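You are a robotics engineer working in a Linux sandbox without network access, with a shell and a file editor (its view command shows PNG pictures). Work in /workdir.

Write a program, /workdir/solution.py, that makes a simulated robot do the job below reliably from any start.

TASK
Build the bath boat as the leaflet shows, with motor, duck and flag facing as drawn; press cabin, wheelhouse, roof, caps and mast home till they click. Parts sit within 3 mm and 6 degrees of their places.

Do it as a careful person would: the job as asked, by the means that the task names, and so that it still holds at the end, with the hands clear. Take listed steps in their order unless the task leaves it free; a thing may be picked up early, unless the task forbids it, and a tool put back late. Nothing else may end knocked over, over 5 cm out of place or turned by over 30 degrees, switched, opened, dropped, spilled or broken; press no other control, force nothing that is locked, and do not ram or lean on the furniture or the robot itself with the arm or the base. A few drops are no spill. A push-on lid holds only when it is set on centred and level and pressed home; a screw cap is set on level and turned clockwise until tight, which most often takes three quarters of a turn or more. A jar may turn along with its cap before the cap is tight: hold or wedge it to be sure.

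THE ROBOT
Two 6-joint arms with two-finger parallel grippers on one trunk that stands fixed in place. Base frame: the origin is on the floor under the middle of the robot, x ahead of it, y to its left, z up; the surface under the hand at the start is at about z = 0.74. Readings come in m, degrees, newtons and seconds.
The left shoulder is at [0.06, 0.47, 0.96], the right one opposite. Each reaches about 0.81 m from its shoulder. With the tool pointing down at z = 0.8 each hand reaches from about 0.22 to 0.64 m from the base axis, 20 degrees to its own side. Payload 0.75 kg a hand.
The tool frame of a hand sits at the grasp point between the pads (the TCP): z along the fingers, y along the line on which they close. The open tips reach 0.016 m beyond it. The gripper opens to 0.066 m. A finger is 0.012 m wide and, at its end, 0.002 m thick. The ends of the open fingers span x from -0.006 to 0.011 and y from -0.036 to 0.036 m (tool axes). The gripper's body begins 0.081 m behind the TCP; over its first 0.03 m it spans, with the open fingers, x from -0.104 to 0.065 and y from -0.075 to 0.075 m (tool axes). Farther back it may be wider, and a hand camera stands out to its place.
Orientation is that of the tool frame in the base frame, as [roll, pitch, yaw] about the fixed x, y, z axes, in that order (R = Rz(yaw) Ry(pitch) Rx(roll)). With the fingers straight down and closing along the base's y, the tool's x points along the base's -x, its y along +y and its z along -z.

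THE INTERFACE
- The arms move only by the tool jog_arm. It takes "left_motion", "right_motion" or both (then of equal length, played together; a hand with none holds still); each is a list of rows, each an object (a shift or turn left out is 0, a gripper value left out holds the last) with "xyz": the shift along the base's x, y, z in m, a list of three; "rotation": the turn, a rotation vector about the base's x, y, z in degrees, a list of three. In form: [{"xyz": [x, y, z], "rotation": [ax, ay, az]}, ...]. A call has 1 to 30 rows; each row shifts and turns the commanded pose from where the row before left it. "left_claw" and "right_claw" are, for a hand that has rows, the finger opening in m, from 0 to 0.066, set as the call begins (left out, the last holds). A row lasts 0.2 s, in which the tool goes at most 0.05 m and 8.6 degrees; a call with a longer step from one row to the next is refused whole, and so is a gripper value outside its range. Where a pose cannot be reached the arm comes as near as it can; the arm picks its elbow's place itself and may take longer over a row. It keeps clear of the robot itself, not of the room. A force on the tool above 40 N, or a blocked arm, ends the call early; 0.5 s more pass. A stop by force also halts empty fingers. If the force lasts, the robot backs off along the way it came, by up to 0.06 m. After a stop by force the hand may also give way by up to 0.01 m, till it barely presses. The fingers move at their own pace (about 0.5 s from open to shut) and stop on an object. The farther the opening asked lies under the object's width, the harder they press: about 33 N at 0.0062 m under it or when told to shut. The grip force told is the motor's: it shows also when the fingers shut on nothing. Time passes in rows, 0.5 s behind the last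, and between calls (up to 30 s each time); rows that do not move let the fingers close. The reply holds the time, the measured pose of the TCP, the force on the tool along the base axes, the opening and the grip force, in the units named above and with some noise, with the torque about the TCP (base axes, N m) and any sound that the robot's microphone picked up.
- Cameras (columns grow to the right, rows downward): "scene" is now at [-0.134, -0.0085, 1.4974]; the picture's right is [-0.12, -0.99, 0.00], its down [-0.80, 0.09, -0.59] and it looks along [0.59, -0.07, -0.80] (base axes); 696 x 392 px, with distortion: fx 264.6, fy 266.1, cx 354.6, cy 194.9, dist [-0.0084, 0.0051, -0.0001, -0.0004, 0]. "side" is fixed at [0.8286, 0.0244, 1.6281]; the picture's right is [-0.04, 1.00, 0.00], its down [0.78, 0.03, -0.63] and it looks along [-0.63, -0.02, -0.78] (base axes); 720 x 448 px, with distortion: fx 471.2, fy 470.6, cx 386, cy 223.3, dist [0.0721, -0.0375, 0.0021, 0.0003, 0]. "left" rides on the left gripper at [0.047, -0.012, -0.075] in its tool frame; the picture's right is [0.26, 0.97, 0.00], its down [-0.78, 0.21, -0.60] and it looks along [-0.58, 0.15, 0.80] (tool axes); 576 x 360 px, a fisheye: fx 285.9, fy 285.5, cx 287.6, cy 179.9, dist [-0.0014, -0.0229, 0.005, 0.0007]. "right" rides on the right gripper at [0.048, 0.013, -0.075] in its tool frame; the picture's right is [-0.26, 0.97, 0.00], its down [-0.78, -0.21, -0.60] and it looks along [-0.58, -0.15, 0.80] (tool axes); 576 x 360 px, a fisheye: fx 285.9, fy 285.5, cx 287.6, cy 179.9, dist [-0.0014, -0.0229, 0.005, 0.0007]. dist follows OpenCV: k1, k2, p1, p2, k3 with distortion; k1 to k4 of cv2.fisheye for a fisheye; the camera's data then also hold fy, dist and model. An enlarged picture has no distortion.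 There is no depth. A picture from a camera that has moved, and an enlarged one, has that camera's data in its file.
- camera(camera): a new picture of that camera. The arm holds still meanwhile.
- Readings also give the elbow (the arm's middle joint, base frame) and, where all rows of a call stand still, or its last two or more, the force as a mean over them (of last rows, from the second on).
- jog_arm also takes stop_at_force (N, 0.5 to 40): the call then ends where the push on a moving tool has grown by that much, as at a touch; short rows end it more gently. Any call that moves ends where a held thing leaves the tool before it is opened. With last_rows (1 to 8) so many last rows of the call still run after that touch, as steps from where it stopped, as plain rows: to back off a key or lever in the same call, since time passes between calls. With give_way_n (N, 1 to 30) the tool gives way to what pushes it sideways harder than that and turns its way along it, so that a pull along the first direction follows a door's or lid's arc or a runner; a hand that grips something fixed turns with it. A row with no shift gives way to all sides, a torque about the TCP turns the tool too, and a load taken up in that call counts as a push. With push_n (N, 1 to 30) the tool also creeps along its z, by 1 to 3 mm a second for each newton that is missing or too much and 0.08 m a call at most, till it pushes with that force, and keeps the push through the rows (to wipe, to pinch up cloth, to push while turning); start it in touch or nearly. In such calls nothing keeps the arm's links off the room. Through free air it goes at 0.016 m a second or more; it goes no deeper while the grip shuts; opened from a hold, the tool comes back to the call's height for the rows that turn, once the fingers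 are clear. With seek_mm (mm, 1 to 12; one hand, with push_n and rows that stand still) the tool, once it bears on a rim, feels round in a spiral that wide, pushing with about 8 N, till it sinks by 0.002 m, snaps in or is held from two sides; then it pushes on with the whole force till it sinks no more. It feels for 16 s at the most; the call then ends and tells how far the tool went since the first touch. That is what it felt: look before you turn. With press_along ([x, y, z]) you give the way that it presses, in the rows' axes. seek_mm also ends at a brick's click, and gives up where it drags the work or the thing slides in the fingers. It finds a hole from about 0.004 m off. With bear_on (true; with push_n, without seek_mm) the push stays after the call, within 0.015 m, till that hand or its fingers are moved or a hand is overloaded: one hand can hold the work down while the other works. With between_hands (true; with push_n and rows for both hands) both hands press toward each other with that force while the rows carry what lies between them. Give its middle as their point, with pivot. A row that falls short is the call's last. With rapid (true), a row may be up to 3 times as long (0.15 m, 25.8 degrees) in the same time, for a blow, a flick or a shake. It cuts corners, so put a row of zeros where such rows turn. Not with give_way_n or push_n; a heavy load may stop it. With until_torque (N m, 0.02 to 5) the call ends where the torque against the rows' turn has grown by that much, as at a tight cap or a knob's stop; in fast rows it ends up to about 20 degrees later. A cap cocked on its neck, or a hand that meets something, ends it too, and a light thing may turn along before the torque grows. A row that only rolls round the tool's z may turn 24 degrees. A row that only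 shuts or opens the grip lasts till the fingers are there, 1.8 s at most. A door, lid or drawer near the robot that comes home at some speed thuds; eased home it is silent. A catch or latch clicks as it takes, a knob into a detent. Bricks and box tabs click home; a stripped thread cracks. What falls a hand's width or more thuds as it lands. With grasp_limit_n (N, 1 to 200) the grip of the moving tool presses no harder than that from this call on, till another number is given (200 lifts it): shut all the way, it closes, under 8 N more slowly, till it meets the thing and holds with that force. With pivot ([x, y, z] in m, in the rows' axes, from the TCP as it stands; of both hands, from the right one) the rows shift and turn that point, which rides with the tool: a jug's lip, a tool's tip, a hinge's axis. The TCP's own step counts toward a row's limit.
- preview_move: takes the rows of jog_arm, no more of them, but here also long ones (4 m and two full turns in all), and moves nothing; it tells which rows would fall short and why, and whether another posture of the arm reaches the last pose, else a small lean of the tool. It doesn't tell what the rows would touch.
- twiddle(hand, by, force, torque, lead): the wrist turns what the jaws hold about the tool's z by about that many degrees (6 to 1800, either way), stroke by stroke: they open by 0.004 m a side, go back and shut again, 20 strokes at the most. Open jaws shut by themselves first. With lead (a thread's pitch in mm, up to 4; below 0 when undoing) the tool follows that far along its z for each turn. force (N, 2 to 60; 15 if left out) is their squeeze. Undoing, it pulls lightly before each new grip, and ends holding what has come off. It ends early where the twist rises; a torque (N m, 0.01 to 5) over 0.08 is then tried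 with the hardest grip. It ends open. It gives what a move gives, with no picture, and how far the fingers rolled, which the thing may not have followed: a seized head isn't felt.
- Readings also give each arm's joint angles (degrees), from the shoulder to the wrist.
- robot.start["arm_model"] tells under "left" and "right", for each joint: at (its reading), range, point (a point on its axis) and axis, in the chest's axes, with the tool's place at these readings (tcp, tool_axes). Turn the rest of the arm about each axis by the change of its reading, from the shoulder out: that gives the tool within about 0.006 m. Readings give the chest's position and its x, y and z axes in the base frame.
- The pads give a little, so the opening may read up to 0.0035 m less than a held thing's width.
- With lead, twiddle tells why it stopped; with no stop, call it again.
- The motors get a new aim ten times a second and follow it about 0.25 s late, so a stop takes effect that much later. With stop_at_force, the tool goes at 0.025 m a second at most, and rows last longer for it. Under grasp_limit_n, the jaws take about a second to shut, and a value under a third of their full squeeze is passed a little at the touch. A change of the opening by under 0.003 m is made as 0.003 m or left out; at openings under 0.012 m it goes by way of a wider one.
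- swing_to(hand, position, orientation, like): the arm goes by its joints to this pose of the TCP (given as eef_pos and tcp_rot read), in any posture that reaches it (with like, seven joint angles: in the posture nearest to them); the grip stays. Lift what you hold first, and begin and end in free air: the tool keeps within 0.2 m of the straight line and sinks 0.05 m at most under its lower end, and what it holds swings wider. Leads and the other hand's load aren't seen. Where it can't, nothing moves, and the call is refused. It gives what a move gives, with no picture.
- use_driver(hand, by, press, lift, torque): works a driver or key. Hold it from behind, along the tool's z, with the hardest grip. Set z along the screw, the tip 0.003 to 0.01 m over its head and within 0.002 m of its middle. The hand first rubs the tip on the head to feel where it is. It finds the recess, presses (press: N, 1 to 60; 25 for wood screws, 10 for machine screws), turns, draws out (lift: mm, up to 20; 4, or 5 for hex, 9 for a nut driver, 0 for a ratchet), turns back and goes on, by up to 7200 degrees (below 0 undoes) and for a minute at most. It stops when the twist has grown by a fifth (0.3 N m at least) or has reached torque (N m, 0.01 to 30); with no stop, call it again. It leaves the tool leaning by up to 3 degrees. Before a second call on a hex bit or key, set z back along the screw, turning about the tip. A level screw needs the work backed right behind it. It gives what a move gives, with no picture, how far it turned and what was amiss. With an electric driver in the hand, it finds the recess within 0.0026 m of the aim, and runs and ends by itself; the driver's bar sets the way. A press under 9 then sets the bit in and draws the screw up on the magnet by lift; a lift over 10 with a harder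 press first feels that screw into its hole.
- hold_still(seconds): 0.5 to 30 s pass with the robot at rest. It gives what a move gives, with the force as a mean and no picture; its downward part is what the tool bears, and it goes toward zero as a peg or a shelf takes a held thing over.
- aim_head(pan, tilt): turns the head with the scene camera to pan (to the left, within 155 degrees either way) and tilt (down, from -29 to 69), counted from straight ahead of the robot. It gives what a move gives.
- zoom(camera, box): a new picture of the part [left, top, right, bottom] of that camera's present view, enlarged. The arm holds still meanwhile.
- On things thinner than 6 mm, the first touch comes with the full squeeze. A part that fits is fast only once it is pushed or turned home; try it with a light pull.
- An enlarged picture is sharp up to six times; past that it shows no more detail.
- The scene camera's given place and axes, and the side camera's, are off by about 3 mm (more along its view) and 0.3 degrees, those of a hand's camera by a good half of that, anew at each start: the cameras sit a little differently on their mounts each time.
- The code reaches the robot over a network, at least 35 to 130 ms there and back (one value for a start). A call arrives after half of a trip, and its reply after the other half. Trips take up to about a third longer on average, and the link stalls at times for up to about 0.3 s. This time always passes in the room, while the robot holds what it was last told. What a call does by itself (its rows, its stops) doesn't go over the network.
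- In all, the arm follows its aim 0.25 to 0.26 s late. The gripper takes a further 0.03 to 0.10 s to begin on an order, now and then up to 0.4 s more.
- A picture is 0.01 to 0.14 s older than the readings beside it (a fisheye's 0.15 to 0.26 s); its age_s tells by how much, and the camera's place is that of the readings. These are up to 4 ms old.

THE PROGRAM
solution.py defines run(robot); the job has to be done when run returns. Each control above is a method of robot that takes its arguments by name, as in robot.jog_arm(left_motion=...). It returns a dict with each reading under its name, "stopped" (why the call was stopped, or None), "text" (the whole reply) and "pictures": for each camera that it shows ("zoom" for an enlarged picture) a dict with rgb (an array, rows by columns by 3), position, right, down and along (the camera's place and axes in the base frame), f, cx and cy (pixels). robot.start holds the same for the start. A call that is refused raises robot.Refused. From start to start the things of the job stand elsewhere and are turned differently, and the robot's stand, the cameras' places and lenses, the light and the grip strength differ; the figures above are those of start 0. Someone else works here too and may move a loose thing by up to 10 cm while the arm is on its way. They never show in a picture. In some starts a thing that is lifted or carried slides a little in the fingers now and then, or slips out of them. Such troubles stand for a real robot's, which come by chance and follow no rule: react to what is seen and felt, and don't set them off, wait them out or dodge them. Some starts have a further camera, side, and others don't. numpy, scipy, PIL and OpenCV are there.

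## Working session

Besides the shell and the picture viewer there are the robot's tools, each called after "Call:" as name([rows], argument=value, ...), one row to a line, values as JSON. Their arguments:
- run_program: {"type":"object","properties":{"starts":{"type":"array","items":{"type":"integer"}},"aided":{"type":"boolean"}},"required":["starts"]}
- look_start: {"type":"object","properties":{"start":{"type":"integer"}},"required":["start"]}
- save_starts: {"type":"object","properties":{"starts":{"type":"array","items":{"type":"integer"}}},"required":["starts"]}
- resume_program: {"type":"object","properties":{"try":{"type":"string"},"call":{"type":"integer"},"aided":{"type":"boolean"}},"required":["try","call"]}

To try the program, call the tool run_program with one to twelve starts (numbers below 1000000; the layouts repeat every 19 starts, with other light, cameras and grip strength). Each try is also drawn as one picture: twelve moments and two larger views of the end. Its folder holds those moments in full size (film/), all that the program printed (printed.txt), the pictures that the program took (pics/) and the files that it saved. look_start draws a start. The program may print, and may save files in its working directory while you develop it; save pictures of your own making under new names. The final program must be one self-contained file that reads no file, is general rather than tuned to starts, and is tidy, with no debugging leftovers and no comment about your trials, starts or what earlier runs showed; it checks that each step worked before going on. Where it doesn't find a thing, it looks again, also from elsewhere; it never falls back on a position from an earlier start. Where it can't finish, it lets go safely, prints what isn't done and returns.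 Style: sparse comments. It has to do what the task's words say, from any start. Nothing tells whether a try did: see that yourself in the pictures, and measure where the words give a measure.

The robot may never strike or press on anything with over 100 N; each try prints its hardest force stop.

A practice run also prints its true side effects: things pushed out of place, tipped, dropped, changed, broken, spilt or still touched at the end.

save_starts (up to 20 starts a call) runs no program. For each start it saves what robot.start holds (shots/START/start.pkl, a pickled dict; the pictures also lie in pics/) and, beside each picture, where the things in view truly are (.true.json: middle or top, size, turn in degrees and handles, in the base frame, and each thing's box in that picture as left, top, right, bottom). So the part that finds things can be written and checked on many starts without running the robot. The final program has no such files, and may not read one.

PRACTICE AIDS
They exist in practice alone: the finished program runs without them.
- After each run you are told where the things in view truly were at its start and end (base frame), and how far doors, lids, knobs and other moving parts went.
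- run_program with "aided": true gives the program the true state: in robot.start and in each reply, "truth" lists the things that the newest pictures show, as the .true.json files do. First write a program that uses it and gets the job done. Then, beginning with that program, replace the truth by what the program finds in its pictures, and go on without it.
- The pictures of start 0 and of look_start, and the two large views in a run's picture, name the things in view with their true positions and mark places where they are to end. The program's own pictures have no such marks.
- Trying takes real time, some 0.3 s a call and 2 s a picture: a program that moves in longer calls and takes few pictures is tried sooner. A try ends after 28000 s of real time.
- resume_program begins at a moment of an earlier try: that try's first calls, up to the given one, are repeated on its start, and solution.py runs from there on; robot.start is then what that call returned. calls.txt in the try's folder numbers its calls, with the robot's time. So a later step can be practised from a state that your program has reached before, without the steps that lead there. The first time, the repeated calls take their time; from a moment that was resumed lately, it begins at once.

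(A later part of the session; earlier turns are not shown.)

Call:
run_program(starts=[91,92,93,94,95,96,97,98,99,100,101,102])

```text
start 91: the program ran to its end; ended at 1706 s after 990 calls; force stops 0; side effects: none; picture: runs/039_start91/film.png
truly, at the start (base frame, m): toy boat hull middle [0.339, 0.02, 0.763], turned 159.0 degrees; ballast weight middle [0.377, 0.249, 0.763], turned -20.0 degrees; clockwork motor middle [0.482, 0.231, 0.752], turned -137.0 degrees; paddle wheel middle [0.402, 0.439, 0.775], turned -93.0 degrees; upper deck middle [0.231, 0.423, 0.759], turned -93.0 degrees; duck captain middle [0.477, 0.335, 0.749], turned -57.0 degrees; boat funnel middle [0.491, -0.22, 0.751], turned 105.0 degrees; boat funnel middle [0.353, -0.13, 0.766], turned 127.0 degrees; toy life ring middle [0.39, -0.204, 0.753], turned 127.0 degrees; boat cabin middle [0.321, 0.418, 0.787], turned -93.0 degrees; wheelhouse middle [0.269, 0.259, 0.765], turned -156.0 degrees; wheelhouse roof middle [0.265, -0.326, 0.755], turned 93.0 degrees; funnel cap middle [0.341, -0.359, 0.751], turned 66.0 degrees; funnel cap middle [0.308, -0.176, 0.754], turned -70.0 degrees; flag mast middle [0.237, -0.158, 0.754], turned -2.0 degrees; boat trim board middle [0.324, -0.227, 0.752], turned -82.0 degrees
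truly, at the end (base frame, m): toy boat hull middle [0.326, 0.014, 0.763], turned -28.0 degrees; ballast weight middle [0.342, 0.005, 0.769], turned -4.0 degrees; clockwork motor middle [0.3, 0.028, 0.77], turned -29.0 degrees; paddle wheel middle [0.229, 0.068, 0.774], turned 151.0 degrees; upper deck middle [0.319, 0.017, 0.807], turned -29.0 degrees; duck captain middle [0.35, 0.0, 0.824], turned -30.0 degrees; boat funnel middle [0.31, 0.022, 0.822], turned 92.0 degrees; boat funnel middle [0.284, 0.037, 0.822], turned 161.0 degrees; toy life ring middle [0.405, -0.029, 0.775], turned 136.0 degrees; boat cabin middle [0.319, 0.018, 0.81], turned -28.0 degrees; wheelhouse middle [0.349, 0.001, 0.825], turned -119.0 degrees; wheelhouse roof middle [0.349, 0.001, 0.848], turned 60.0 degrees; funnel cap middle [0.311, 0.023, 0.847], turned 119.0 degrees; funnel cap middle [0.284, 0.037, 0.847], turned 104.0 degrees; flag mast middle [0.397, -0.024, 0.816], turned -29.0 degrees; boat parts board middle [0.323, 0.373, 0.747], turned -93.0 degrees

start 92: the program ran to its end; ended at 1423 s after 808 calls; force stops 0; side effects: none; picture: runs/039_start92/film.png
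truly, at the start (base frame, m): toy boat hull middle [0.426, -0.117, 0.763], turned 74.0 degrees; ballast weight middle [0.385, 0.046, 0.763], turned 77.0 degrees; clockwork motor middle [0.283, 0.045, 0.764], turned -92.0 degrees; paddle wheel middle [0.417, 0.238, 0.775], turned 105.0 degrees; upper deck middle [0.296, 0.241, 0.759], turned 179.0 degrees; duck captain middle [0.296, 0.307, 0.753], turned -105.0 degrees; boat funnel middle [0.346, -0.486, 0.766], turned -122.0 degrees; boat funnel middle [0.228, -0.425, 0.766], turned -108.0 degrees; toy life ring middle [0.406, -0.46, 0.753], turned -42.0 degrees; boat cabin middle [0.31, 0.132, 0.776], turned -81.0 degrees; wheelhouse middle [0.414, 0.163, 0.765], turned 69.0 degrees; wheelhouse roof middle [0.283, -0.392, 0.755], turned -26.0 degrees; funnel cap middle [0.46, -0.513, 0.752], turned -81.0 degrees; funnel cap middle [0.316, -0.532, 0.754], turned 128.0 degrees; flag mast middle [0.392, -0.385, 0.754], turned -83.0 degrees; boat parts board middle [0.307, 0.163, 0.747], turned -91.0 degrees
truly, at the end (base frame, m): toy boat hull middle [0.318, -0.028, 0.763], turned 1.0 degrees; ballast weight middle [0.336, -0.028, 0.769], turned 177.0 degrees; clockwork motor middle [0.288, -0.029, 0.77], turned 1.0 degrees; paddle wheel middle [0.206, -0.029, 0.774], turned -179.0 degrees; upper deck middle [0.31, -0.028, 0.807], turned 2.0 degrees; duck captain middle [0.345, -0.026, 0.824], turned 0.0 degrees; boat funnel middle [0.3, -0.028, 0.822], turned 55.0 degrees; boat funnel middle [0.27, -0.028, 0.822], turned -138.0 degrees; toy life ring middle [0.408, -0.026, 0.775], turned 123.0 degrees; boat cabin middle [0.31, -0.028, 0.81], turned 1.0 degrees; wheelhouse middle [0.344, -0.026, 0.825],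 turned -178.0 degrees; wheelhouse roof middle [0.344, -0.026, 0.848], turned 92.0 degrees; funnel cap middle [0.3, -0.028, 0.847], turned -47.0 degrees; funnel cap middle [0.27, -0.029, 0.847], turned -95.0 degrees; flag mast middle [0.398, -0.027, 0.816], turned 2.0 degrees; boat trim board middle [0.315, -0.446, 0.752], turned -86.0 degrees

start 93: the program ran to its end; ended at 1564 s after 930 calls; force stops 0; side effects: none; picture: runs/039_start93/film.png
truly, at the start (base frame, m): toy boat hull middle [0.457, 0.022, 0.763], turned 1.0 degrees; ballast weight middle [0.586, 0.272, 0.751], turned 90.0 degrees; clockwork motor middle [0.444, 0.255, 0.764], turned 144.0 degrees; paddle wheel middle [0.505, 0.395, 0.775], turned -90.0 degrees; upper deck middle [0.335, 0.37, 0.759], turned -90.0 degrees; duck captain middle [0.488, 0.444, 0.761], turned 163.0 degrees; boat funnel middle [0.54, -0.128, 0.751], turned -2.0 degrees; boat funnel middle [0.516, -0.448, 0.751], turned 174.0 degrees; toy life ring middle [0.392, -0.401, 0.753], turned 47.0 degrees; boat cabin middle [0.425, 0.369, 0.787], turned -90.0 degrees; wheelhouse middle [0.372, 0.251, 0.765], turned 65.0 degrees; wheelhouse roof middle [0.376, -0.182, 0.755], turned 58.0 degrees; funnel cap middle [0.375, -0.337, 0.754], turned -164.0 degrees; funnel cap middle [0.525, -0.209, 0.754], turned 128.0 degrees; flag mast middle [0.356, -0.276, 0.754], turned 27.0 degrees; boat trim board middle [0.43, -0.285, 0.752], turned -90.0 degrees
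truly, at the end (base frame, m): toy boat hull middle [0.348, -0.003, 0.763], turned -90.0 degrees; ballast weight middle [0.349, -0.022, 0.769], turned 130.0 degrees; clockwork motor middle [0.349, 0.026, 0.77], turned -90.0 degrees; paddle wheel middle [0.348, 0.109, 0.774], turned -90.0 degrees; upper deck middle [0.348, 0.004, 0.807], turned -89.0 degrees; duck captain middle [0.349, -0.031, 0.823], turned -88.0 degrees; boat funnel middle [0.348, 0.044, 0.822], turned 150.0 degrees; boat funnel middle [0.348, 0.015, 0.822], turned 153.0 degrees; toy life ring middle [0.349, -0.094, 0.775], turned 106.0 degrees; boat cabin middle [0.348, 0.005, 0.809], turned -90.0 degrees; wheelhouse middle [0.349, -0.03, 0.825], turned 91.0 degrees; wheelhouse roof middle [0.349, -0.03, 0.848], turned -179.0 degrees; funnel cap middle [0.348, 0.015, 0.847], turned 61.0 degrees; funnel cap middle [0.348, 0.045, 0.847], turned 164.0 degrees; flag mast middle [0.349, -0.084, 0.816], turned -90.0 degrees; boat parts board middle [0.43, 0.324, 0.747], turned -90.0 degrees

start 94: the program ran to its end; ended at 1361 s after 840 calls; force stops 0; side effects: none; picture: runs/039_start94/film.png
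truly, at the start (base frame, m): toy boat hull middle [0.426, -0.05, 0.763], turned -124.0 degrees; ballast weight middle [0.37, 0.183, 0.763], turned 87.0 degrees; clockwork motor middle [0.424, 0.293, 0.764], turned 22.0 degrees; paddle wheel middle [0.367, 0.39, 0.775], turned 13.0 degrees; upper deck middle [0.228, 0.367, 0.759], turned -97.0 degrees; duck captain middle [0.474, 0.336, 0.75], turned -85.0 degrees; boat funnel middle [0.316, -0.248, 0.766], turned -91.0 degrees; boat funnel middle [0.421, -0.45, 0.766], turned 8.0 degrees; toy life ring middle [0.269, -0.373, 0.753], turned 100.0 degrees; boat cabin middle [0.292, 0.227, 0.776], turned 21.0 degrees; wheelhouse middle [0.467, 0.138, 0.757], turned 122.0 degrees; wheelhouse roof middle [0.312, -0.464, 0.753], turned -168.0 degrees; funnel cap middle [0.351, -0.29, 0.754], turned 51.0 degrees; funnel cap middle [0.351, -0.36, 0.754], turned -56.0 degrees; flag mast middle [0.239, -0.224, 0.754], turned 25.0 degrees; boat parts board middle [0.317, 0.311, 0.747], turned -97.0 degrees
truly, at the end (base frame, m): toy boat hull middle [0.28, -0.02, 0.763], turned -87.0 degrees; ballast weight middle [0.28, -0.038, 0.769], turned 145.0 degrees; clockwork motor middle [0.279, 0.009, 0.77], turned -87.0 degrees; paddle wheel middle [0.274, 0.091, 0.774], turned -87.0 degrees; upper deck middle [0.28, -0.012, 0.807], turned -87.0 degrees; duck captain middle [0.282, -0.048, 0.823], turned -87.0 degrees; boat funnel middle [0.278, 0.027, 0.822], turned -20.0 degrees; boat funnel middle [0.279, -0.003, 0.822], turned 10.0 degrees; toy life ring middle [0.285, -0.111, 0.775], turned 162.0 degrees; boat cabin middle [0.28, -0.013, 0.809], turned -87.0 degrees; wheelhouse middle [0.282, -0.046, 0.825], turned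 93.0 degrees; wheelhouse roof middle [0.282, -0.046, 0.848], turned 3.0 degrees; funnel cap middle [0.277, 0.027, 0.847], turned -179.0 degrees; funnel cap middle [0.279, -0.003, 0.847], turned 37.0 degrees; flag mast middle [0.284, -0.101, 0.816], turned -87.0 degrees; boat trim board middle [0.318, -0.331, 0.752], turned -90.0 degrees

start 95: the program ran to its end; ended at 1503 s after 872 calls; force stops 0; side effects: none; picture: runs/039_start95/film.png
truly, at the start (base frame, m): toy boat hull middle [0.431, -0.016, 0.763], turned 97.0 degrees; ballast weight middle [0.375, 0.171, 0.763], turned -109.0 degrees; clockwork motor middle [0.302, 0.204, 0.764], turned -26.0 degrees; paddle wheel middle [0.444, 0.457, 0.772], turned 146.0 degrees; upper deck middle [0.228, 0.321, 0.759], turned -91.0 degrees; duck captain middle [0.43, 0.297, 0.761], turned 144.0 degrees; boat funnel middle [0.369, -0.294, 0.766], turned -28.0 degrees; boat funnel middle [0.406, -0.494, 0.751], turned 168.0 degrees; toy life ring middle [0.248, -0.459, 0.753], turned 162.0 degrees; boat cabin middle [0.311, 0.308, 0.776], turned -81.0 degrees; wheelhouse middle [0.428, 0.199, 0.765], turned -44.0 degrees; wheelhouse roof middle [0.273, -0.228, 0.755], turned 167.0 degrees; funnel cap middle [0.417, -0.201, 0.751], turned -83.0 degrees; funnel cap middle [0.464, -0.303, 0.754], turned 78.0 degrees; flag mast middle [0.361, -0.385, 0.754], turned 106.0 degrees; boat parts board middle [0.322, 0.274, 0.747], turned -91.0 degrees
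truly, at the end (base frame, m): toy boat hull middle [0.274, -0.021, 0.763], turned -90.0 degrees; ballast weight middle [0.274, -0.039, 0.769], turned -59.0 degrees; clockwork motor middle [0.274, 0.008, 0.77], turned -90.0 degrees; paddle wheel middle [0.273, 0.091, 0.774], turned 91.0 degrees; upper deck middle [0.273, -0.013, 0.807], turned -91.0 degrees; duck captain middle [0.272, -0.048, 0.824], turned -91.0 degrees; boat funnel middle [0.274, 0.026, 0.822], turned 139.0 degrees; boat funnel middle [0.274, -0.004, 0.822], turned -16.0 degrees; toy life ring middle [0.274, -0.112, 0.775], turned -73.0 degrees; boat cabin middle [0.274, -0.013, 0.81], turned -90.0 degrees; wheelhouse middle [0.272, -0.047, 0.825], turned 89.0 degrees; wheelhouse roof middle [0.272, -0.047, 0.848], turned -90.0 degrees; funnel cap middle [0.274, 0.027, 0.847], turned -3.0 degrees; funnel cap middle [0.274, -0.003, 0.847], turned 168.0 degrees; flag mast middle [0.275, -0.101, 0.816], turned -90.0 degrees; boat trim board middle [0.33, -0.335, 0.752], turned -90.0 degrees

start 96: the program ran to its end; ended at 1618 s after 949 calls; force stops 0; side effects: none; picture: runs/039_start96/film.png
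truly, at the start (base frame, m): toy boat hull middle [0.501, -0.048, 0.763], turned 120.0 degrees; ballast weight middle [0.445, 0.139, 0.751], turned 173.0 degrees; clockwork motor middle [0.562, 0.182, 0.752], turned 64.0 degrees; paddle wheel middle [0.53, 0.287, 0.775], turned 56.0 degrees; upper deck middle [0.329, 0.348, 0.759], turned -97.0 degrees; duck captain middle [0.451, 0.22, 0.761], turned 68.0 degrees; boat funnel middle [0.423, -0.225, 0.766], turned -109.0 degrees; boat funnel middle [0.531, -0.359, 0.766], turned 65.0 degrees; toy life ring middle [0.357, -0.217, 0.75], turned -98.0 degrees; boat cabin middle [0.418, 0.338, 0.787], turned -97.0 degrees; wheelhouse middle [0.334, 0.179, 0.765], turned -86.0 degrees; wheelhouse roof middle [0.448, -0.451, 0.755], turned -137.0 degrees; funnel cap middle [0.508, -0.304, 0.754], turned 3.0 degrees; funnel cap middle [0.565, -0.416, 0.752], turned 109.0 degrees; flag mast middle [0.46, -0.339, 0.754], turned 117.0 degrees; boat trim board middle [0.418, -0.347, 0.752], turned -86.0 degrees
truly, at the end (base frame, m): toy boat hull middle [0.323, -0.017, 0.763], turned -88.0 degrees; ballast weight middle [0.323, -0.036, 0.769], turned -101.0 degrees; clockwork motor middle [0.322, 0.012, 0.77], turned -89.0 degrees; paddle wheel middle [0.32, 0.095, 0.774], turned -89.0 degrees; upper deck middle [0.322, -0.009, 0.807], turned -91.0 degrees; duck captain middle [0.321, -0.044, 0.824], turned -90.0 degrees; boat funnel middle [0.322, 0.03, 0.822], turned 103.0 degrees; boat funnel middle [0.322, 0.0, 0.822], turned -158.0 degrees; toy life ring middle [0.325, -0.107, 0.775], turned -118.0 degrees; boat cabin middle [0.323, -0.009, 0.81], turned -89.0 degrees; wheelhouse middle [0.321, -0.043, 0.825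], turned 89.0 degrees; wheelhouse roof middle [0.321, -0.043, 0.848], turned -1.0 degrees; funnel cap middle [0.322, 0.031, 0.847], turned -75.0 degrees; funnel cap middle [0.322, 0.001, 0.847], turned -148.0 degrees; flag mast middle [0.325, -0.097, 0.816], turned -88.0 degrees; boat trim board middle [0.418, -0.347, 0.752], turned -86.0 degrees

start 97: the program ran to its end; ended at 1311 s after 781 calls; force stops 0; side effects: none; picture: runs/039_start97/film.png
truly, at the start (base frame, m): toy boat hull middle [0.435, -0.126, 0.763], turned 162.0 degrees; ballast weight middle [0.464, 0.109, 0.763], turned -50.0 degrees; clockwork motor middle [0.5, 0.354, 0.761], turned 138.0 degrees; paddle wheel middle [0.362, 0.223, 0.775], turned -175.0 degrees; upper deck middle [0.265, 0.265, 0.759], turned -87.0 degrees; duck captain middle [0.414, 0.236, 0.761], turned 103.0 degrees; boat funnel middle [0.47, -0.484, 0.766], turned 63.0 degrees; boat funnel middle [0.441, -0.347, 0.766], turned 78.0 degrees; toy life ring middle [0.313, -0.368, 0.753], turned -164.0 degrees; boat cabin middle [0.341, 0.354, 0.776], turned -93.0 degrees; wheelhouse middle [0.343, 0.134, 0.765], turned 25.0 degrees; wheelhouse roof middle [0.321, -0.305, 0.755], turned -72.0 degrees; funnel cap middle [0.341, -0.451, 0.754], turned -139.0 degrees; funnel cap middle [0.406, -0.401, 0.754], turned 112.0 degrees; flag mast middle [0.413, -0.484, 0.751], turned -24.0 degrees; boat parts board middle [0.363, 0.226, 0.747], turned -87.0 degrees
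truly, at the end (base frame, m): toy boat hull middle [0.307, -0.025, 0.763], turned -136.0 degrees; ballast weight middle [0.294, -0.038, 0.769], turned -150.0 degrees; paddle wheel middle [0.388, 0.052, 0.774], turned 44.0 degrees; upper deck middle [0.313, -0.02, 0.807], turned -136.0 degrees; duck captain middle [0.287, -0.044, 0.824], turned -136.0 degrees; boat funnel middle [0.319, -0.013, 0.822], turned 134.0 degrees; boat funnel middle [0.341, 0.008, 0.822], turned -129.0 degrees; toy life ring middle [0.243, -0.088, 0.775], turned -150.0 degrees; boat cabin middle [0.312, -0.02, 0.81], turned -136.0 degrees; wheelhouse middle [0.288, -0.043, 0.825], turned 134.0 degrees; wheelhouse roof middle [0.288, -0.043, 0.848], turned -46.0 degrees; funnel cap middle [0.32, -0.013, 0.847], turned -133.0 degrees; funnel cap middle [0.341, 0.008, 0.847], turned -15.0 degrees; flag mast middle [0.249, -0.082, 0.816], turned -135.0 degrees; boat trim board middle [0.363, -0.38, 0.752], turned -93.0 degrees; boat parts board middle [0.362, 0.226, 0.747], turned -87.0 degrees

start 98: the program ran to its end; ended at 1393 s after 839 calls; force stops 0; side effects: none; picture: runs/039_start98/film.png
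truly, at the start (base frame, m): toy boat hull middle [0.471, 0.051, 0.763], turned -104.0 degrees; ballast weight middle [0.394, 0.329, 0.763], turned -93.0 degrees; clockwork motor middle [0.461, 0.479, 0.756], turned -90.0 degrees; paddle wheel middle [0.478, 0.307, 0.775], turned -129.0 degrees; upper deck middle [0.285, 0.37, 0.759], turned -90.0 degrees; duck captain middle [0.398, 0.267, 0.761], turned -80.0 degrees; boat funnel middle [0.397, -0.345, 0.766], turned -21.0 degrees; boat funnel middle [0.409, -0.151, 0.758], turned 3.0 degrees; toy life ring middle [0.365, -0.395, 0.753], turned -68.0 degrees; boat cabin middle [0.376, 0.443, 0.776], turned -89.0 degrees; wheelhouse middle [0.32, 0.195, 0.764], turned -90.0 degrees; wheelhouse roof middle [0.481, -0.214, 0.755], turned 126.0 degrees; funnel cap middle [0.321, -0.206, 0.754], turned -12.0 degrees; funnel cap middle [0.437, -0.417, 0.754], turned -89.0 degrees; flag mast middle [0.511, -0.33, 0.76], turned 103.0 degrees; boat parts board middle [0.38, 0.325, 0.747], turned -90.0 degrees
truly, at the end (base frame, m): toy boat hull middle [0.29, -0.003, 0.763], turned -89.0 degrees; ballast weight middle [0.29, -0.021, 0.769], turned -145.0 degrees; clockwork motor middle [0.291, 0.026, 0.77], turned -89.0 degrees; paddle wheel middle [0.29, 0.109, 0.774], turned 91.0 degrees; upper deck middle [0.29, 0.005, 0.807], turned -89.0 degrees; duck captain middle [0.291, -0.03, 0.824], turned -88.0 degrees; boat funnel middle [0.29, 0.014, 0.822], turned 93.0 degrees; boat funnel middle [0.29, 0.045, 0.822], turned 29.0 degrees; toy life ring middle [0.292, -0.093, 0.775], turned 16.0 degrees; boat cabin middle [0.29, 0.004, 0.81], turned -89.0 degrees; wheelhouse middle [0.291, -0.029, 0.825], turned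 91.0 degrees; wheelhouse roof middle [0.291, -0.029, 0.848], turned 90.0 degrees; funnel cap middle [0.29, 0.044, 0.847], turned -132.0 degrees; funnel cap middle [0.29, 0.014, 0.847], turned -128.0 degrees; flag mast middle [0.291, -0.084, 0.816], turned -89.0 degrees; boat parts board middle [0.38, 0.325, 0.747], turned -90.0 degrees

start 99: the program ran to its end; ended at 1327 s after 789 calls; force stops 0; side effects: none; picture: runs/039_start99/film.png
truly, at the start (base frame, m): toy boat hull middle [0.423, -0.094, 0.763], turned -150.0 degrees; ballast weight middle [0.427, 0.162, 0.763], turned -115.0 degrees; clockwork motor middle [0.498, 0.2, 0.764], turned 126.0 degrees; paddle wheel middle [0.338, 0.185, 0.775], turned 180.0 degrees; upper deck middle [0.268, 0.293, 0.759], turned -87.0 degrees; duck captain middle [0.473, 0.154, 0.761], turned 3.0 degrees; boat funnel middle [0.323, -0.233, 0.751], turned -179.0 degrees; boat funnel middle [0.384, -0.275, 0.766], turned -170.0 degrees; toy life ring middle [0.369, -0.426, 0.753], turned 175.0 degrees; boat cabin middle [0.358, 0.297, 0.787], turned -87.0 degrees; wheelhouse middle [0.454, 0.269, 0.765], turned -18.0 degrees; wheelhouse roof middle [0.312, -0.501, 0.755], turned 32.0 degrees; funnel cap middle [0.5, -0.299, 0.754], turned -89.0 degrees; funnel cap middle [0.375, -0.488, 0.754], turned -50.0 degrees; flag mast middle [0.433, -0.256, 0.748], turned 53.0 degrees; boat parts board middle [0.365, 0.252, 0.747], turned -87.0 degrees
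truly, at the end (base frame, m): toy boat hull middle [0.282, -0.029, 0.763], turned -90.0 degrees; ballast weight middle [0.282, -0.047, 0.769], turned -41.0 degrees; clockwork motor middle [0.282, 0.001, 0.77], turned -90.0 degrees; paddle wheel middle [0.281, 0.083, 0.774], turned 90.0 degrees; upper deck middle [0.282, -0.022, 0.807], turned -90.0 degrees; duck captain middle [0.283, -0.057, 0.823], turned -90.0 degrees; boat funnel middle [0.282, -0.012, 0.822], turned 87.0 degrees; boat funnel middle [0.282, 0.018, 0.822], turned -62.0 degrees; toy life ring middle [0.282, -0.119, 0.775], turned -120.0 degrees; boat cabin middle [0.282, -0.021, 0.809], turned -90.0 degrees; wheelhouse middle [0.282, -0.056, 0.825], turned 91.0 degrees; wheelhouse roof middle [0.282, -0.056, 0.848], turned 91.0 degrees; funnel cap middle [0.282, 0.019, 0.847], turned 55.0 degrees; funnel cap middle [0.282, -0.011, 0.847], turned 44.0 degrees; flag mast middle [0.281, -0.109, 0.816], turned -90.0 degrees; boat trim board middle [0.38, -0.382, 0.752], turned -90.0 degrees

start 100: the program ran to its end; ended at 1242 s after 630 calls; force stops 0; side effects: none; picture: runs/039_start100/film.png
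truly, at the start (base frame, m): toy boat hull middle [0.452, 0.014, 0.763], turned -126.0 degrees; ballast weight middle [0.55, 0.243, 0.763], turned 125.0 degrees; clockwork motor middle [0.515, 0.162, 0.752], turned 169.0 degrees; paddle wheel middle [0.498, 0.391, 0.775], turned -87.0 degrees; upper deck middle [0.329, 0.358, 0.759], turned -87.0 degrees; duck captain middle [0.607, 0.184, 0.749], turned -69.0 degrees; boat funnel middle [0.407, -0.23, 0.766], turned -81.0 degrees; boat funnel middle [0.339, -0.392, 0.766], turned 166.0 degrees; toy life ring middle [0.405, -0.397, 0.753], turned -124.0 degrees; boat cabin middle [0.419, 0.362, 0.787], turned -87.0 degrees; wheelhouse middle [0.352, 0.259, 0.765], turned -21.0 degrees; wheelhouse roof middle [0.347, -0.332, 0.755], turned 116.0 degrees; funnel cap middle [0.524, -0.303, 0.754], turned -164.0 degrees; funnel cap middle [0.466, -0.397, 0.754], turned 42.0 degrees; flag mast middle [0.556, -0.426, 0.748], turned -67.0 degrees; boat parts board middle [0.426, 0.317, 0.747], turned -87.0 degrees
truly, at the end (base frame, m): toy boat hull middle [0.331, 0.002, 0.763], turned -89.0 degrees; ballast weight middle [0.55, 0.243, 0.763], turned 125.0 degrees; clockwork motor middle [0.59, 0.098, 0.752], turned 167.0 degrees; paddle wheel middle [0.498, 0.391, 0.775], turned -87.0 degrees; upper deck middle [0.329, 0.358, 0.759], turned -87.0 degrees; duck captain middle [0.607, 0.184, 0.749], turned -69.0 degrees; boat funnel middle [0.407, -0.23, 0.766], turned -81.0 degrees; boat funnel middle [0.339, -0.392, 0.766], turned 166.0 degrees; toy life ring middle [0.405, -0.397, 0.753], turned -124.0 degrees; boat cabin middle [0.419, 0.362, 0.787], turned -87.0 degrees; wheelhouse middle [0.352, 0.259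, 0.765], turned -21.0 degrees; wheelhouse roof middle [0.347, -0.332, 0.755], turned 116.0 degrees; funnel cap middle [0.524, -0.303, 0.754], turned -164.0 degrees; funnel cap middle [0.466, -0.397, 0.754], turned 42.0 degrees; flag mast middle [0.556, -0.426, 0.748], turned -67.0 degrees; boat parts board middle [0.426, 0.317, 0.747], turned -87.0 degrees
The boat is not finished: the motor is not in place (no way to take the motor to its place). Not fitted: deck, paddle wheel, cabin, roof, motor, cap, cap, life ring, duck, mast, wheelhouse, funnel, funnel, ballast.

start 101: the program ran to its end; ended at 1447 s after 876 calls; force stops 0; side effects: none; picture: runs/039_start101/film.png
truly, at the start (base frame, m): toy boat hull middle [0.406, 0.029, 0.763], turned 105.0 degrees; ballast weight middle [0.462, 0.299, 0.763], turned -173.0 degrees; clockwork motor middle [0.525, 0.245, 0.756], turned 2.0 degrees; paddle wheel middle [0.452, 0.406, 0.775], turned -97.0 degrees; upper deck middle [0.281, 0.4, 0.759], turned -97.0 degrees; duck captain middle [0.354, 0.299, 0.761], turned -156.0 degrees; boat funnel middle [0.377, -0.35, 0.766], turned 126.0 degrees; boat funnel middle [0.296, -0.181, 0.766], turned -175.0 degrees; toy life ring middle [0.432, -0.355, 0.753], turned 101.0 degrees; boat cabin middle [0.37, 0.389, 0.787], turned -97.0 degrees; wheelhouse middle [0.296, 0.277, 0.765], turned -138.0 degrees; wheelhouse roof middle [0.388, -0.179, 0.755], turned 154.0 degrees; funnel cap middle [0.362, -0.408, 0.754], turned -63.0 degrees; funnel cap middle [0.292, -0.374, 0.754], turned -90.0 degrees; flag mast middle [0.49, -0.399, 0.754], turned -100.0 degrees; boat parts board middle [0.37, 0.344, 0.747], turned -97.0 degrees
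truly, at the end (base frame, m): toy boat hull middle [0.29, 0.003, 0.763], turned -74.0 degrees; ballast weight middle [0.295, -0.015, 0.769], turned -67.0 degrees; clockwork motor middle [0.282, 0.031, 0.77], turned -74.0 degrees; paddle wheel middle [0.259, 0.11, 0.774], turned 106.0 degrees; upper deck middle [0.289, 0.01, 0.807], turned -72.0 degrees; duck captain middle [0.299, -0.023, 0.824], turned -73.0 degrees; boat funnel middle [0.286, 0.019, 0.822], turned -152.0 degrees; boat funnel middle [0.277, 0.048, 0.822], turned -57.0 degrees; toy life ring middle [0.316, -0.084, 0.775], turned -118.0 degrees; boat cabin middle [0.288, 0.01, 0.81], turned -74.0 degrees; wheelhouse middle [0.299, -0.022, 0.825], turned 18.0 degrees; wheelhouse roof middle [0.299, -0.022, 0.848], turned 109.0 degrees; funnel cap middle [0.285, 0.019, 0.847], turned 13.0 degrees; funnel cap middle [0.277, 0.048, 0.847], turned -164.0 degrees; flag mast middle [0.313, -0.075, 0.816], turned -72.0 degrees; boat parts board middle [0.37, 0.344, 0.747], turned -97.0 degrees

start 102: the program ran to its end; ended at 1485 s after 868 calls; force stops 0; side effects: none; picture: runs/039_start102/film.png
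truly, at the start (base frame, m): toy boat hull middle [0.373, 0.024, 0.763], turned -85.0 degrees; ballast weight middle [0.413, 0.235, 0.763], turned 163.0 degrees; clockwork motor middle [0.259, 0.169, 0.752], turned 165.0 degrees; paddle wheel middle [0.417, 0.379, 0.775], turned 19.0 degrees; upper deck middle [0.217, 0.372, 0.759], turned -94.0 degrees; duck captain middle [0.27, 0.243, 0.761], turned -67.0 degrees; boat funnel middle [0.366, -0.202, 0.766], turned 39.0 degrees; boat funnel middle [0.432, -0.233, 0.766], turned -59.0 degrees; toy life ring middle [0.271, -0.18, 0.753], turned 178.0 degrees; boat cabin middle [0.307, 0.366, 0.787], turned -94.0 degrees; wheelhouse middle [0.321, 0.221, 0.765], turned -106.0 degrees; wheelhouse roof middle [0.335, -0.331, 0.755], turned -122.0 degrees; funnel cap middle [0.423, -0.358, 0.754], turned 18.0 degrees; funnel cap middle [0.411, -0.304, 0.754], turned 172.0 degrees; flag mast middle [0.29, -0.401, 0.746], turned -80.0 degrees; boat trim board middle [0.31, -0.253, 0.752], turned -92.0 degrees
truly, at the end (base frame, m): toy boat hull middle [0.3, 0.0, 0.763], turned -58.0 degrees; ballast weight middle [0.309, -0.016, 0.769], turned 170.0 degrees; clockwork motor middle [0.285, 0.025, 0.77], turned -58.0 degrees; paddle wheel middle [0.242, 0.095, 0.774], turned -59.0 degrees; upper deck middle [0.296, 0.007, 0.807], turned -57.0 degrees; duck captain middle [0.315, -0.022, 0.824], turned -57.0 degrees; boat funnel middle [0.275, 0.04, 0.822], turned -109.0 degrees; boat funnel middle [0.29, 0.014, 0.822], turned -3.0 degrees; toy life ring middle [0.347, -0.078, 0.775], turned -28.0 degrees; boat cabin middle [0.296, 0.006, 0.81], turned -58.0 degrees; wheelhouse middle [0.315, -0.021, 0.825], turned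 33.0 degrees; wheelhouse roof middle [0.315, -0.021, 0.848], turned -148.0 degrees; funnel cap middle [0.291, 0.015, 0.847], turned -176.0 degrees; funnel cap middle [0.275, 0.04, 0.847], turned 47.0 degrees; flag mast middle [0.342, -0.069, 0.816], turned -58.0 degrees; boat parts board middle [0.309, 0.321, 0.747], turned -94.0 degrees
```

```bash
cd /workdir && cat chk.py wh.py; head -c 600 e036.txt
cat > e039.txt <<'E'
91 326 14 763 -28 342 5 769 -4 300 28 770 -29 229 68 774 151 319 17 807 -29 350 0 824 -30 310 22 822 92 284 37 822 161 405 -29 775 136 319 18 810 -28 349 1 825 -119 349 1 848 60 311 23 847 119 284 37 847 104 397 -24 816 -29
92 318 -28 763 1 336 -28 769 177 288 -29 770 1 206 -29 774 -179 310 -28 807 2 345 -26 824 0 300 -28 822 55 270 -28 822 -138 408 -26 775 123 310 -28 810 1 344 -26 825 -178 344 -26 848 92 300 -28 847 -47 270 -29 847 -95 398 -27 816 2
93 348 -3 763 -90 349 -22 769 130 349 26 770 -90 348 109 774 -90 348 4 807 -89 349 -31 823 -88 348 44 822 150 348 15 822 153 349 -94 775 106 348 5 809 -90 349 -30 825 91 349 -30 848 -179 348 15 847 61 348 45 847 164 349 -84 816 -90
94 280 -20 763 -87 280 -38 769 145 279 9 770 -87 274 91 774 -87 280 -12 807 -87 282 -48 823 -87 278 27 822 -20 279 -3 822 10 285 -111 775 162 280 -13 809 -87 282 -46 825 93 282 -46 848 3 277 27 847 -179 279 -3 847 37 284 -101 816 -87
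95 274 -21 763 -90 274 -39 769 -59 274 8 770 -90 273 91 774 91 273 -13 807 -91 272 -48 824 -91 274 26 822 139 274 -4 822 -16 274 -112 775 -73 274 -13 810 -90 272 -47 825 89 272 -47 848 -90 274 27 847 -3 274 -3 847 168 275 -101 816 -90
96 323 -17 763 -88 323 -36 769 -101 322 12 770 -89 320 95 774 -89 322 -9 807 -91 321 -44 824 -90 322 30 822 103 322 0 822 -158 325 -107 775 -118 323 -9 810 -89 321 -43 825 89 321 -43 848 -1 322 31 847 -75 322 1 847 -148 325 -97 816 -88
97 307 -25 763 -136 294 -38 769 -150 329 -4 770 -136 388 52 774 44 313 -20 807 -136 287 -44 824 -136 319 -13 822 134 341 8 822 -129 243 -88 775 -150 312 -20 810 -136 288 -43 825 134 288 -43 848 -46 320 -13 847 -133 341 8 847 -15 249 -82 816 -135
98 290 -3 763 -89 290 -21 769 -145 291 26 770 -89 290 109 774 91 290 5 807 -89 291 -30 824 -88 290 14 822 93 290 45 822 29 292 -93 775 16 290 4 810 -89 291 -29 825 91 291 -29 848 90 290 44 847 -132 290 14 847 -128 291 -84 816 -89
99 282 -29 763 -90 282 -47 769 -41 282 1 770 -90 281 83 774 90 282 -22 807 -90 283 -57 823 -90 282 -12 822 87 282 18 822 -62 282 -119 775 -120 282 -21 809 -90 282 -56 825 91 282 -56 848 91 282 19 847 55 282 -11 847 44 281 -109 816 -90
101 290 3 763 -74 295 -15 769 -67 282 31 770 -74 259 110 774 106 289 10 807 -72 299 -23 824 -73 286 19 822 -152 277 48 822 -57 316 -84 775 -118 288 10 810 -74 299 -22 825 18 299 -22 848 109 285 19 847 13 277 48 847 -164 313 -75 816 -72
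102 300 0 763 -58 309 -16 769 170 285 25 770 -58 242 95 774 -59 296 7 807 -57 315 -22 824 -57 275 40 822 -109 290 14 822 -3 347 -78 775 -28 296 6 810 -58 315 -21 825 33 315 -21 848 -148 291 15 847 -176 275 40 847 47 342 -69 816 -58
E
python3 chk.py e039.txt; python3 wh.py e039.txt; wc -c runs/039_*/printed.txt
```

```text
import numpy as np, sys
# name: (along, across, z) in the hull's frame, from the hull's middle; required heading fold
ORDER='hull ballast motor wheel deck duck funnel funnel ring cabin house roof cap cap mast'.split()
WANT=dict(ballast=([18.3],769,0),motor=([-30],770,360),wheel=([-112.4],774,180),deck=([-7.9],807,360),duck=([27.3],823.5,360),
 funnel=([-47.9,-17.9],822,0),ring=([90.5],775,0),cabin=([-7.9],809.6,360),house=([26.1],825,90),roof=([26.1],848,90),cap=([-47.9,-17.9],847,0),mast=([80.6],816,360))
for line in open(sys.argv[1]):
    s,*v=line.split(); v=np.array(v,float).reshape(15,4); h=v[0]; a=np.radians(h[3]); R=np.array([[np.cos(a),np.sin(a)],[-np.sin(a),np.cos(a)]])
    rows=[]
    for n,p in list(zip(ORDER,v))[1:]:
        xs,z,fold=WANT[n]; q=R@(p[:2]-h[:2]); d=min(np.linalg.norm([q[0]-x,q[1],p[2]-z]) for x in xs)
        t=abs((p[3]-h[3]+fold/2)%fold-fold/2) if fold else 0
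        rows.append((n,d,t,abs(p[2]-z)))
    w=max(rows,key=lambda r:r[1]); u=max(rows,key=lambda r:r[2])
    print(s,f'worst place {w[0]} {w[1]:.1f} mm | worst turn {u[0]} {u[2]:.0f} deg | worst height {max(r[3] for r in rows):.1f} mm')
import numpy as np,sys
for f in sys.argv[1:]:
  for line in open(f):
    s,*v=line.split(); v=np.array(v,float).reshape(15,4)
    # hull axis from the parts that sit without play
    P=v[[0,2,9,8,12,13],:2]
    a=np.radians(v[0,3]); ax=np.array([np.cos(a),np.sin(a)]); nx=np.array([-ax[1],ax[0]])
    u=(P-v[0,:2])@ax; w=(P-v[0,:2])@nx
    A=np.vstack([np.c_[np.ones(len(u)),u]/0.45,[0,1/np.radians(0.29)]]); b=np.r_[w/0.45,0]
    c=np.linalg.lstsq(A,b,rcond=None)[0]
    d=v[3,:2]-v[0,:2]
    print(f,s,'wheel across %.1f along %.1f'%(d@nx-c[0]-c[1]*(d@ax), d@ax+112.4),'hull yaw',v[0,3])
79 289 -6 763 -89  289 -25 769 56  289 24 770 -89  288 106 774 91  290 2 807 -89  290 -33 824 -90  289 12 822 76  288 41 822 -152  290 -96 775 30  289 2 810 -89  290 -32 825 91  290 -32 848 91  289 42 847 -157  289 12 847 -68  290 -86 816 -89
80 286 -32 763 -92  285 -49 769 -58  287 -2 770 -91  288 80 774 88  286 -25 807 -92  285 -60 823 -92  286 -15 822 -14  287 15 822 -23  283 -122 775 -106  286 -24 809 -92  285 -59 825 89  285 -59 848 87  287 16 847 -101  286 -14 847 -1  283 -112 816 -91
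81 331 -10 763 -90  331 -29 769 164  331 20 770 -90  332 101 774 -90  331 -3 807 -90  332 -38 824 -88  391 worst place wheel 2.6 mm | worst turn duck 2 deg | worst height 0.5 mm
92 worst place duck 1.6 mm | worst turn deck 1 deg | worst height 0.5 mm
93 worst place motor 1.4 mm | worst turn duck 2 deg | worst height 0.6 mm
94 worst place wheel 1.3 mm | worst turn ballast 0 deg | worst height 0.6 mm
95 worst place duck 2.1 mm | worst turn wheel 1 deg | worst height 0.5 mm
96 worst place duck 3.0 mm | worst turn deck 3 deg | worst height 0.5 mm
97 worst place ring 1.1 mm | worst turn mast 1 deg | worst height 0.5 mm
98 worst place wheel 2.0 mm | worst turn duck 1 deg | worst height 0.5 mm
99 worst place duck 1.3 mm | worst turn house 1 deg | worst height 0.6 mm
101 worst place house 1.8 mm | worst turn roof 3 deg | worst height 0.5 mm
102 worst place house 1.6 mm | worst turn wheel 1 deg | worst height 0.5 mm
e039.txt 91 wheel across 1.3 along 1.4 hull yaw -28.0
e039.txt 92 wheel across 1.2 along 0.4 hull yaw 1.0
e039.txt 93 wheel across 0.0 along 0.4 hull yaw -90.0
e039.txt 94 wheel across -0.1 along 1.2 hull yaw -87.0
e039.txt 95 wheel across -1.0 along 0.4 hull yaw -90.0
e039.txt 96 wheel across 0.3 along 0.4 hull yaw -88.0
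e039.txt 97 wheel across 1.1 along 0.6 hull yaw -136.0
e039.txt 98 wheel across 1.2 along 0.4 hull yaw -89.0
e039.txt 99 wheel across -1.0 along 0.4 hull yaw -90.0
e039.txt 101 wheel across 0.2 along 1.0 hull yaw -74.0
e039.txt 102 wheel across 0.4 along 1.1 hull yaw -58.0
215 runs/039_start100/printed.txt
  0 runs/039_start101/printed.txt
  0 runs/039_start102/printed.txt
  0 runs/039_start91/printed.txt
  0 runs/039_start92/printed.txt
  0 runs/039_start93/printed.txt
  0 runs/039_start94/printed.txt
  0 runs/039_start95/printed.txt
  0 runs/039_start96/printed.txt
  0 runs/039_start97/printed.txt
  0 runs/039_start98/printed.txt
  0 runs/039_start99/printed.txt
215 total
```

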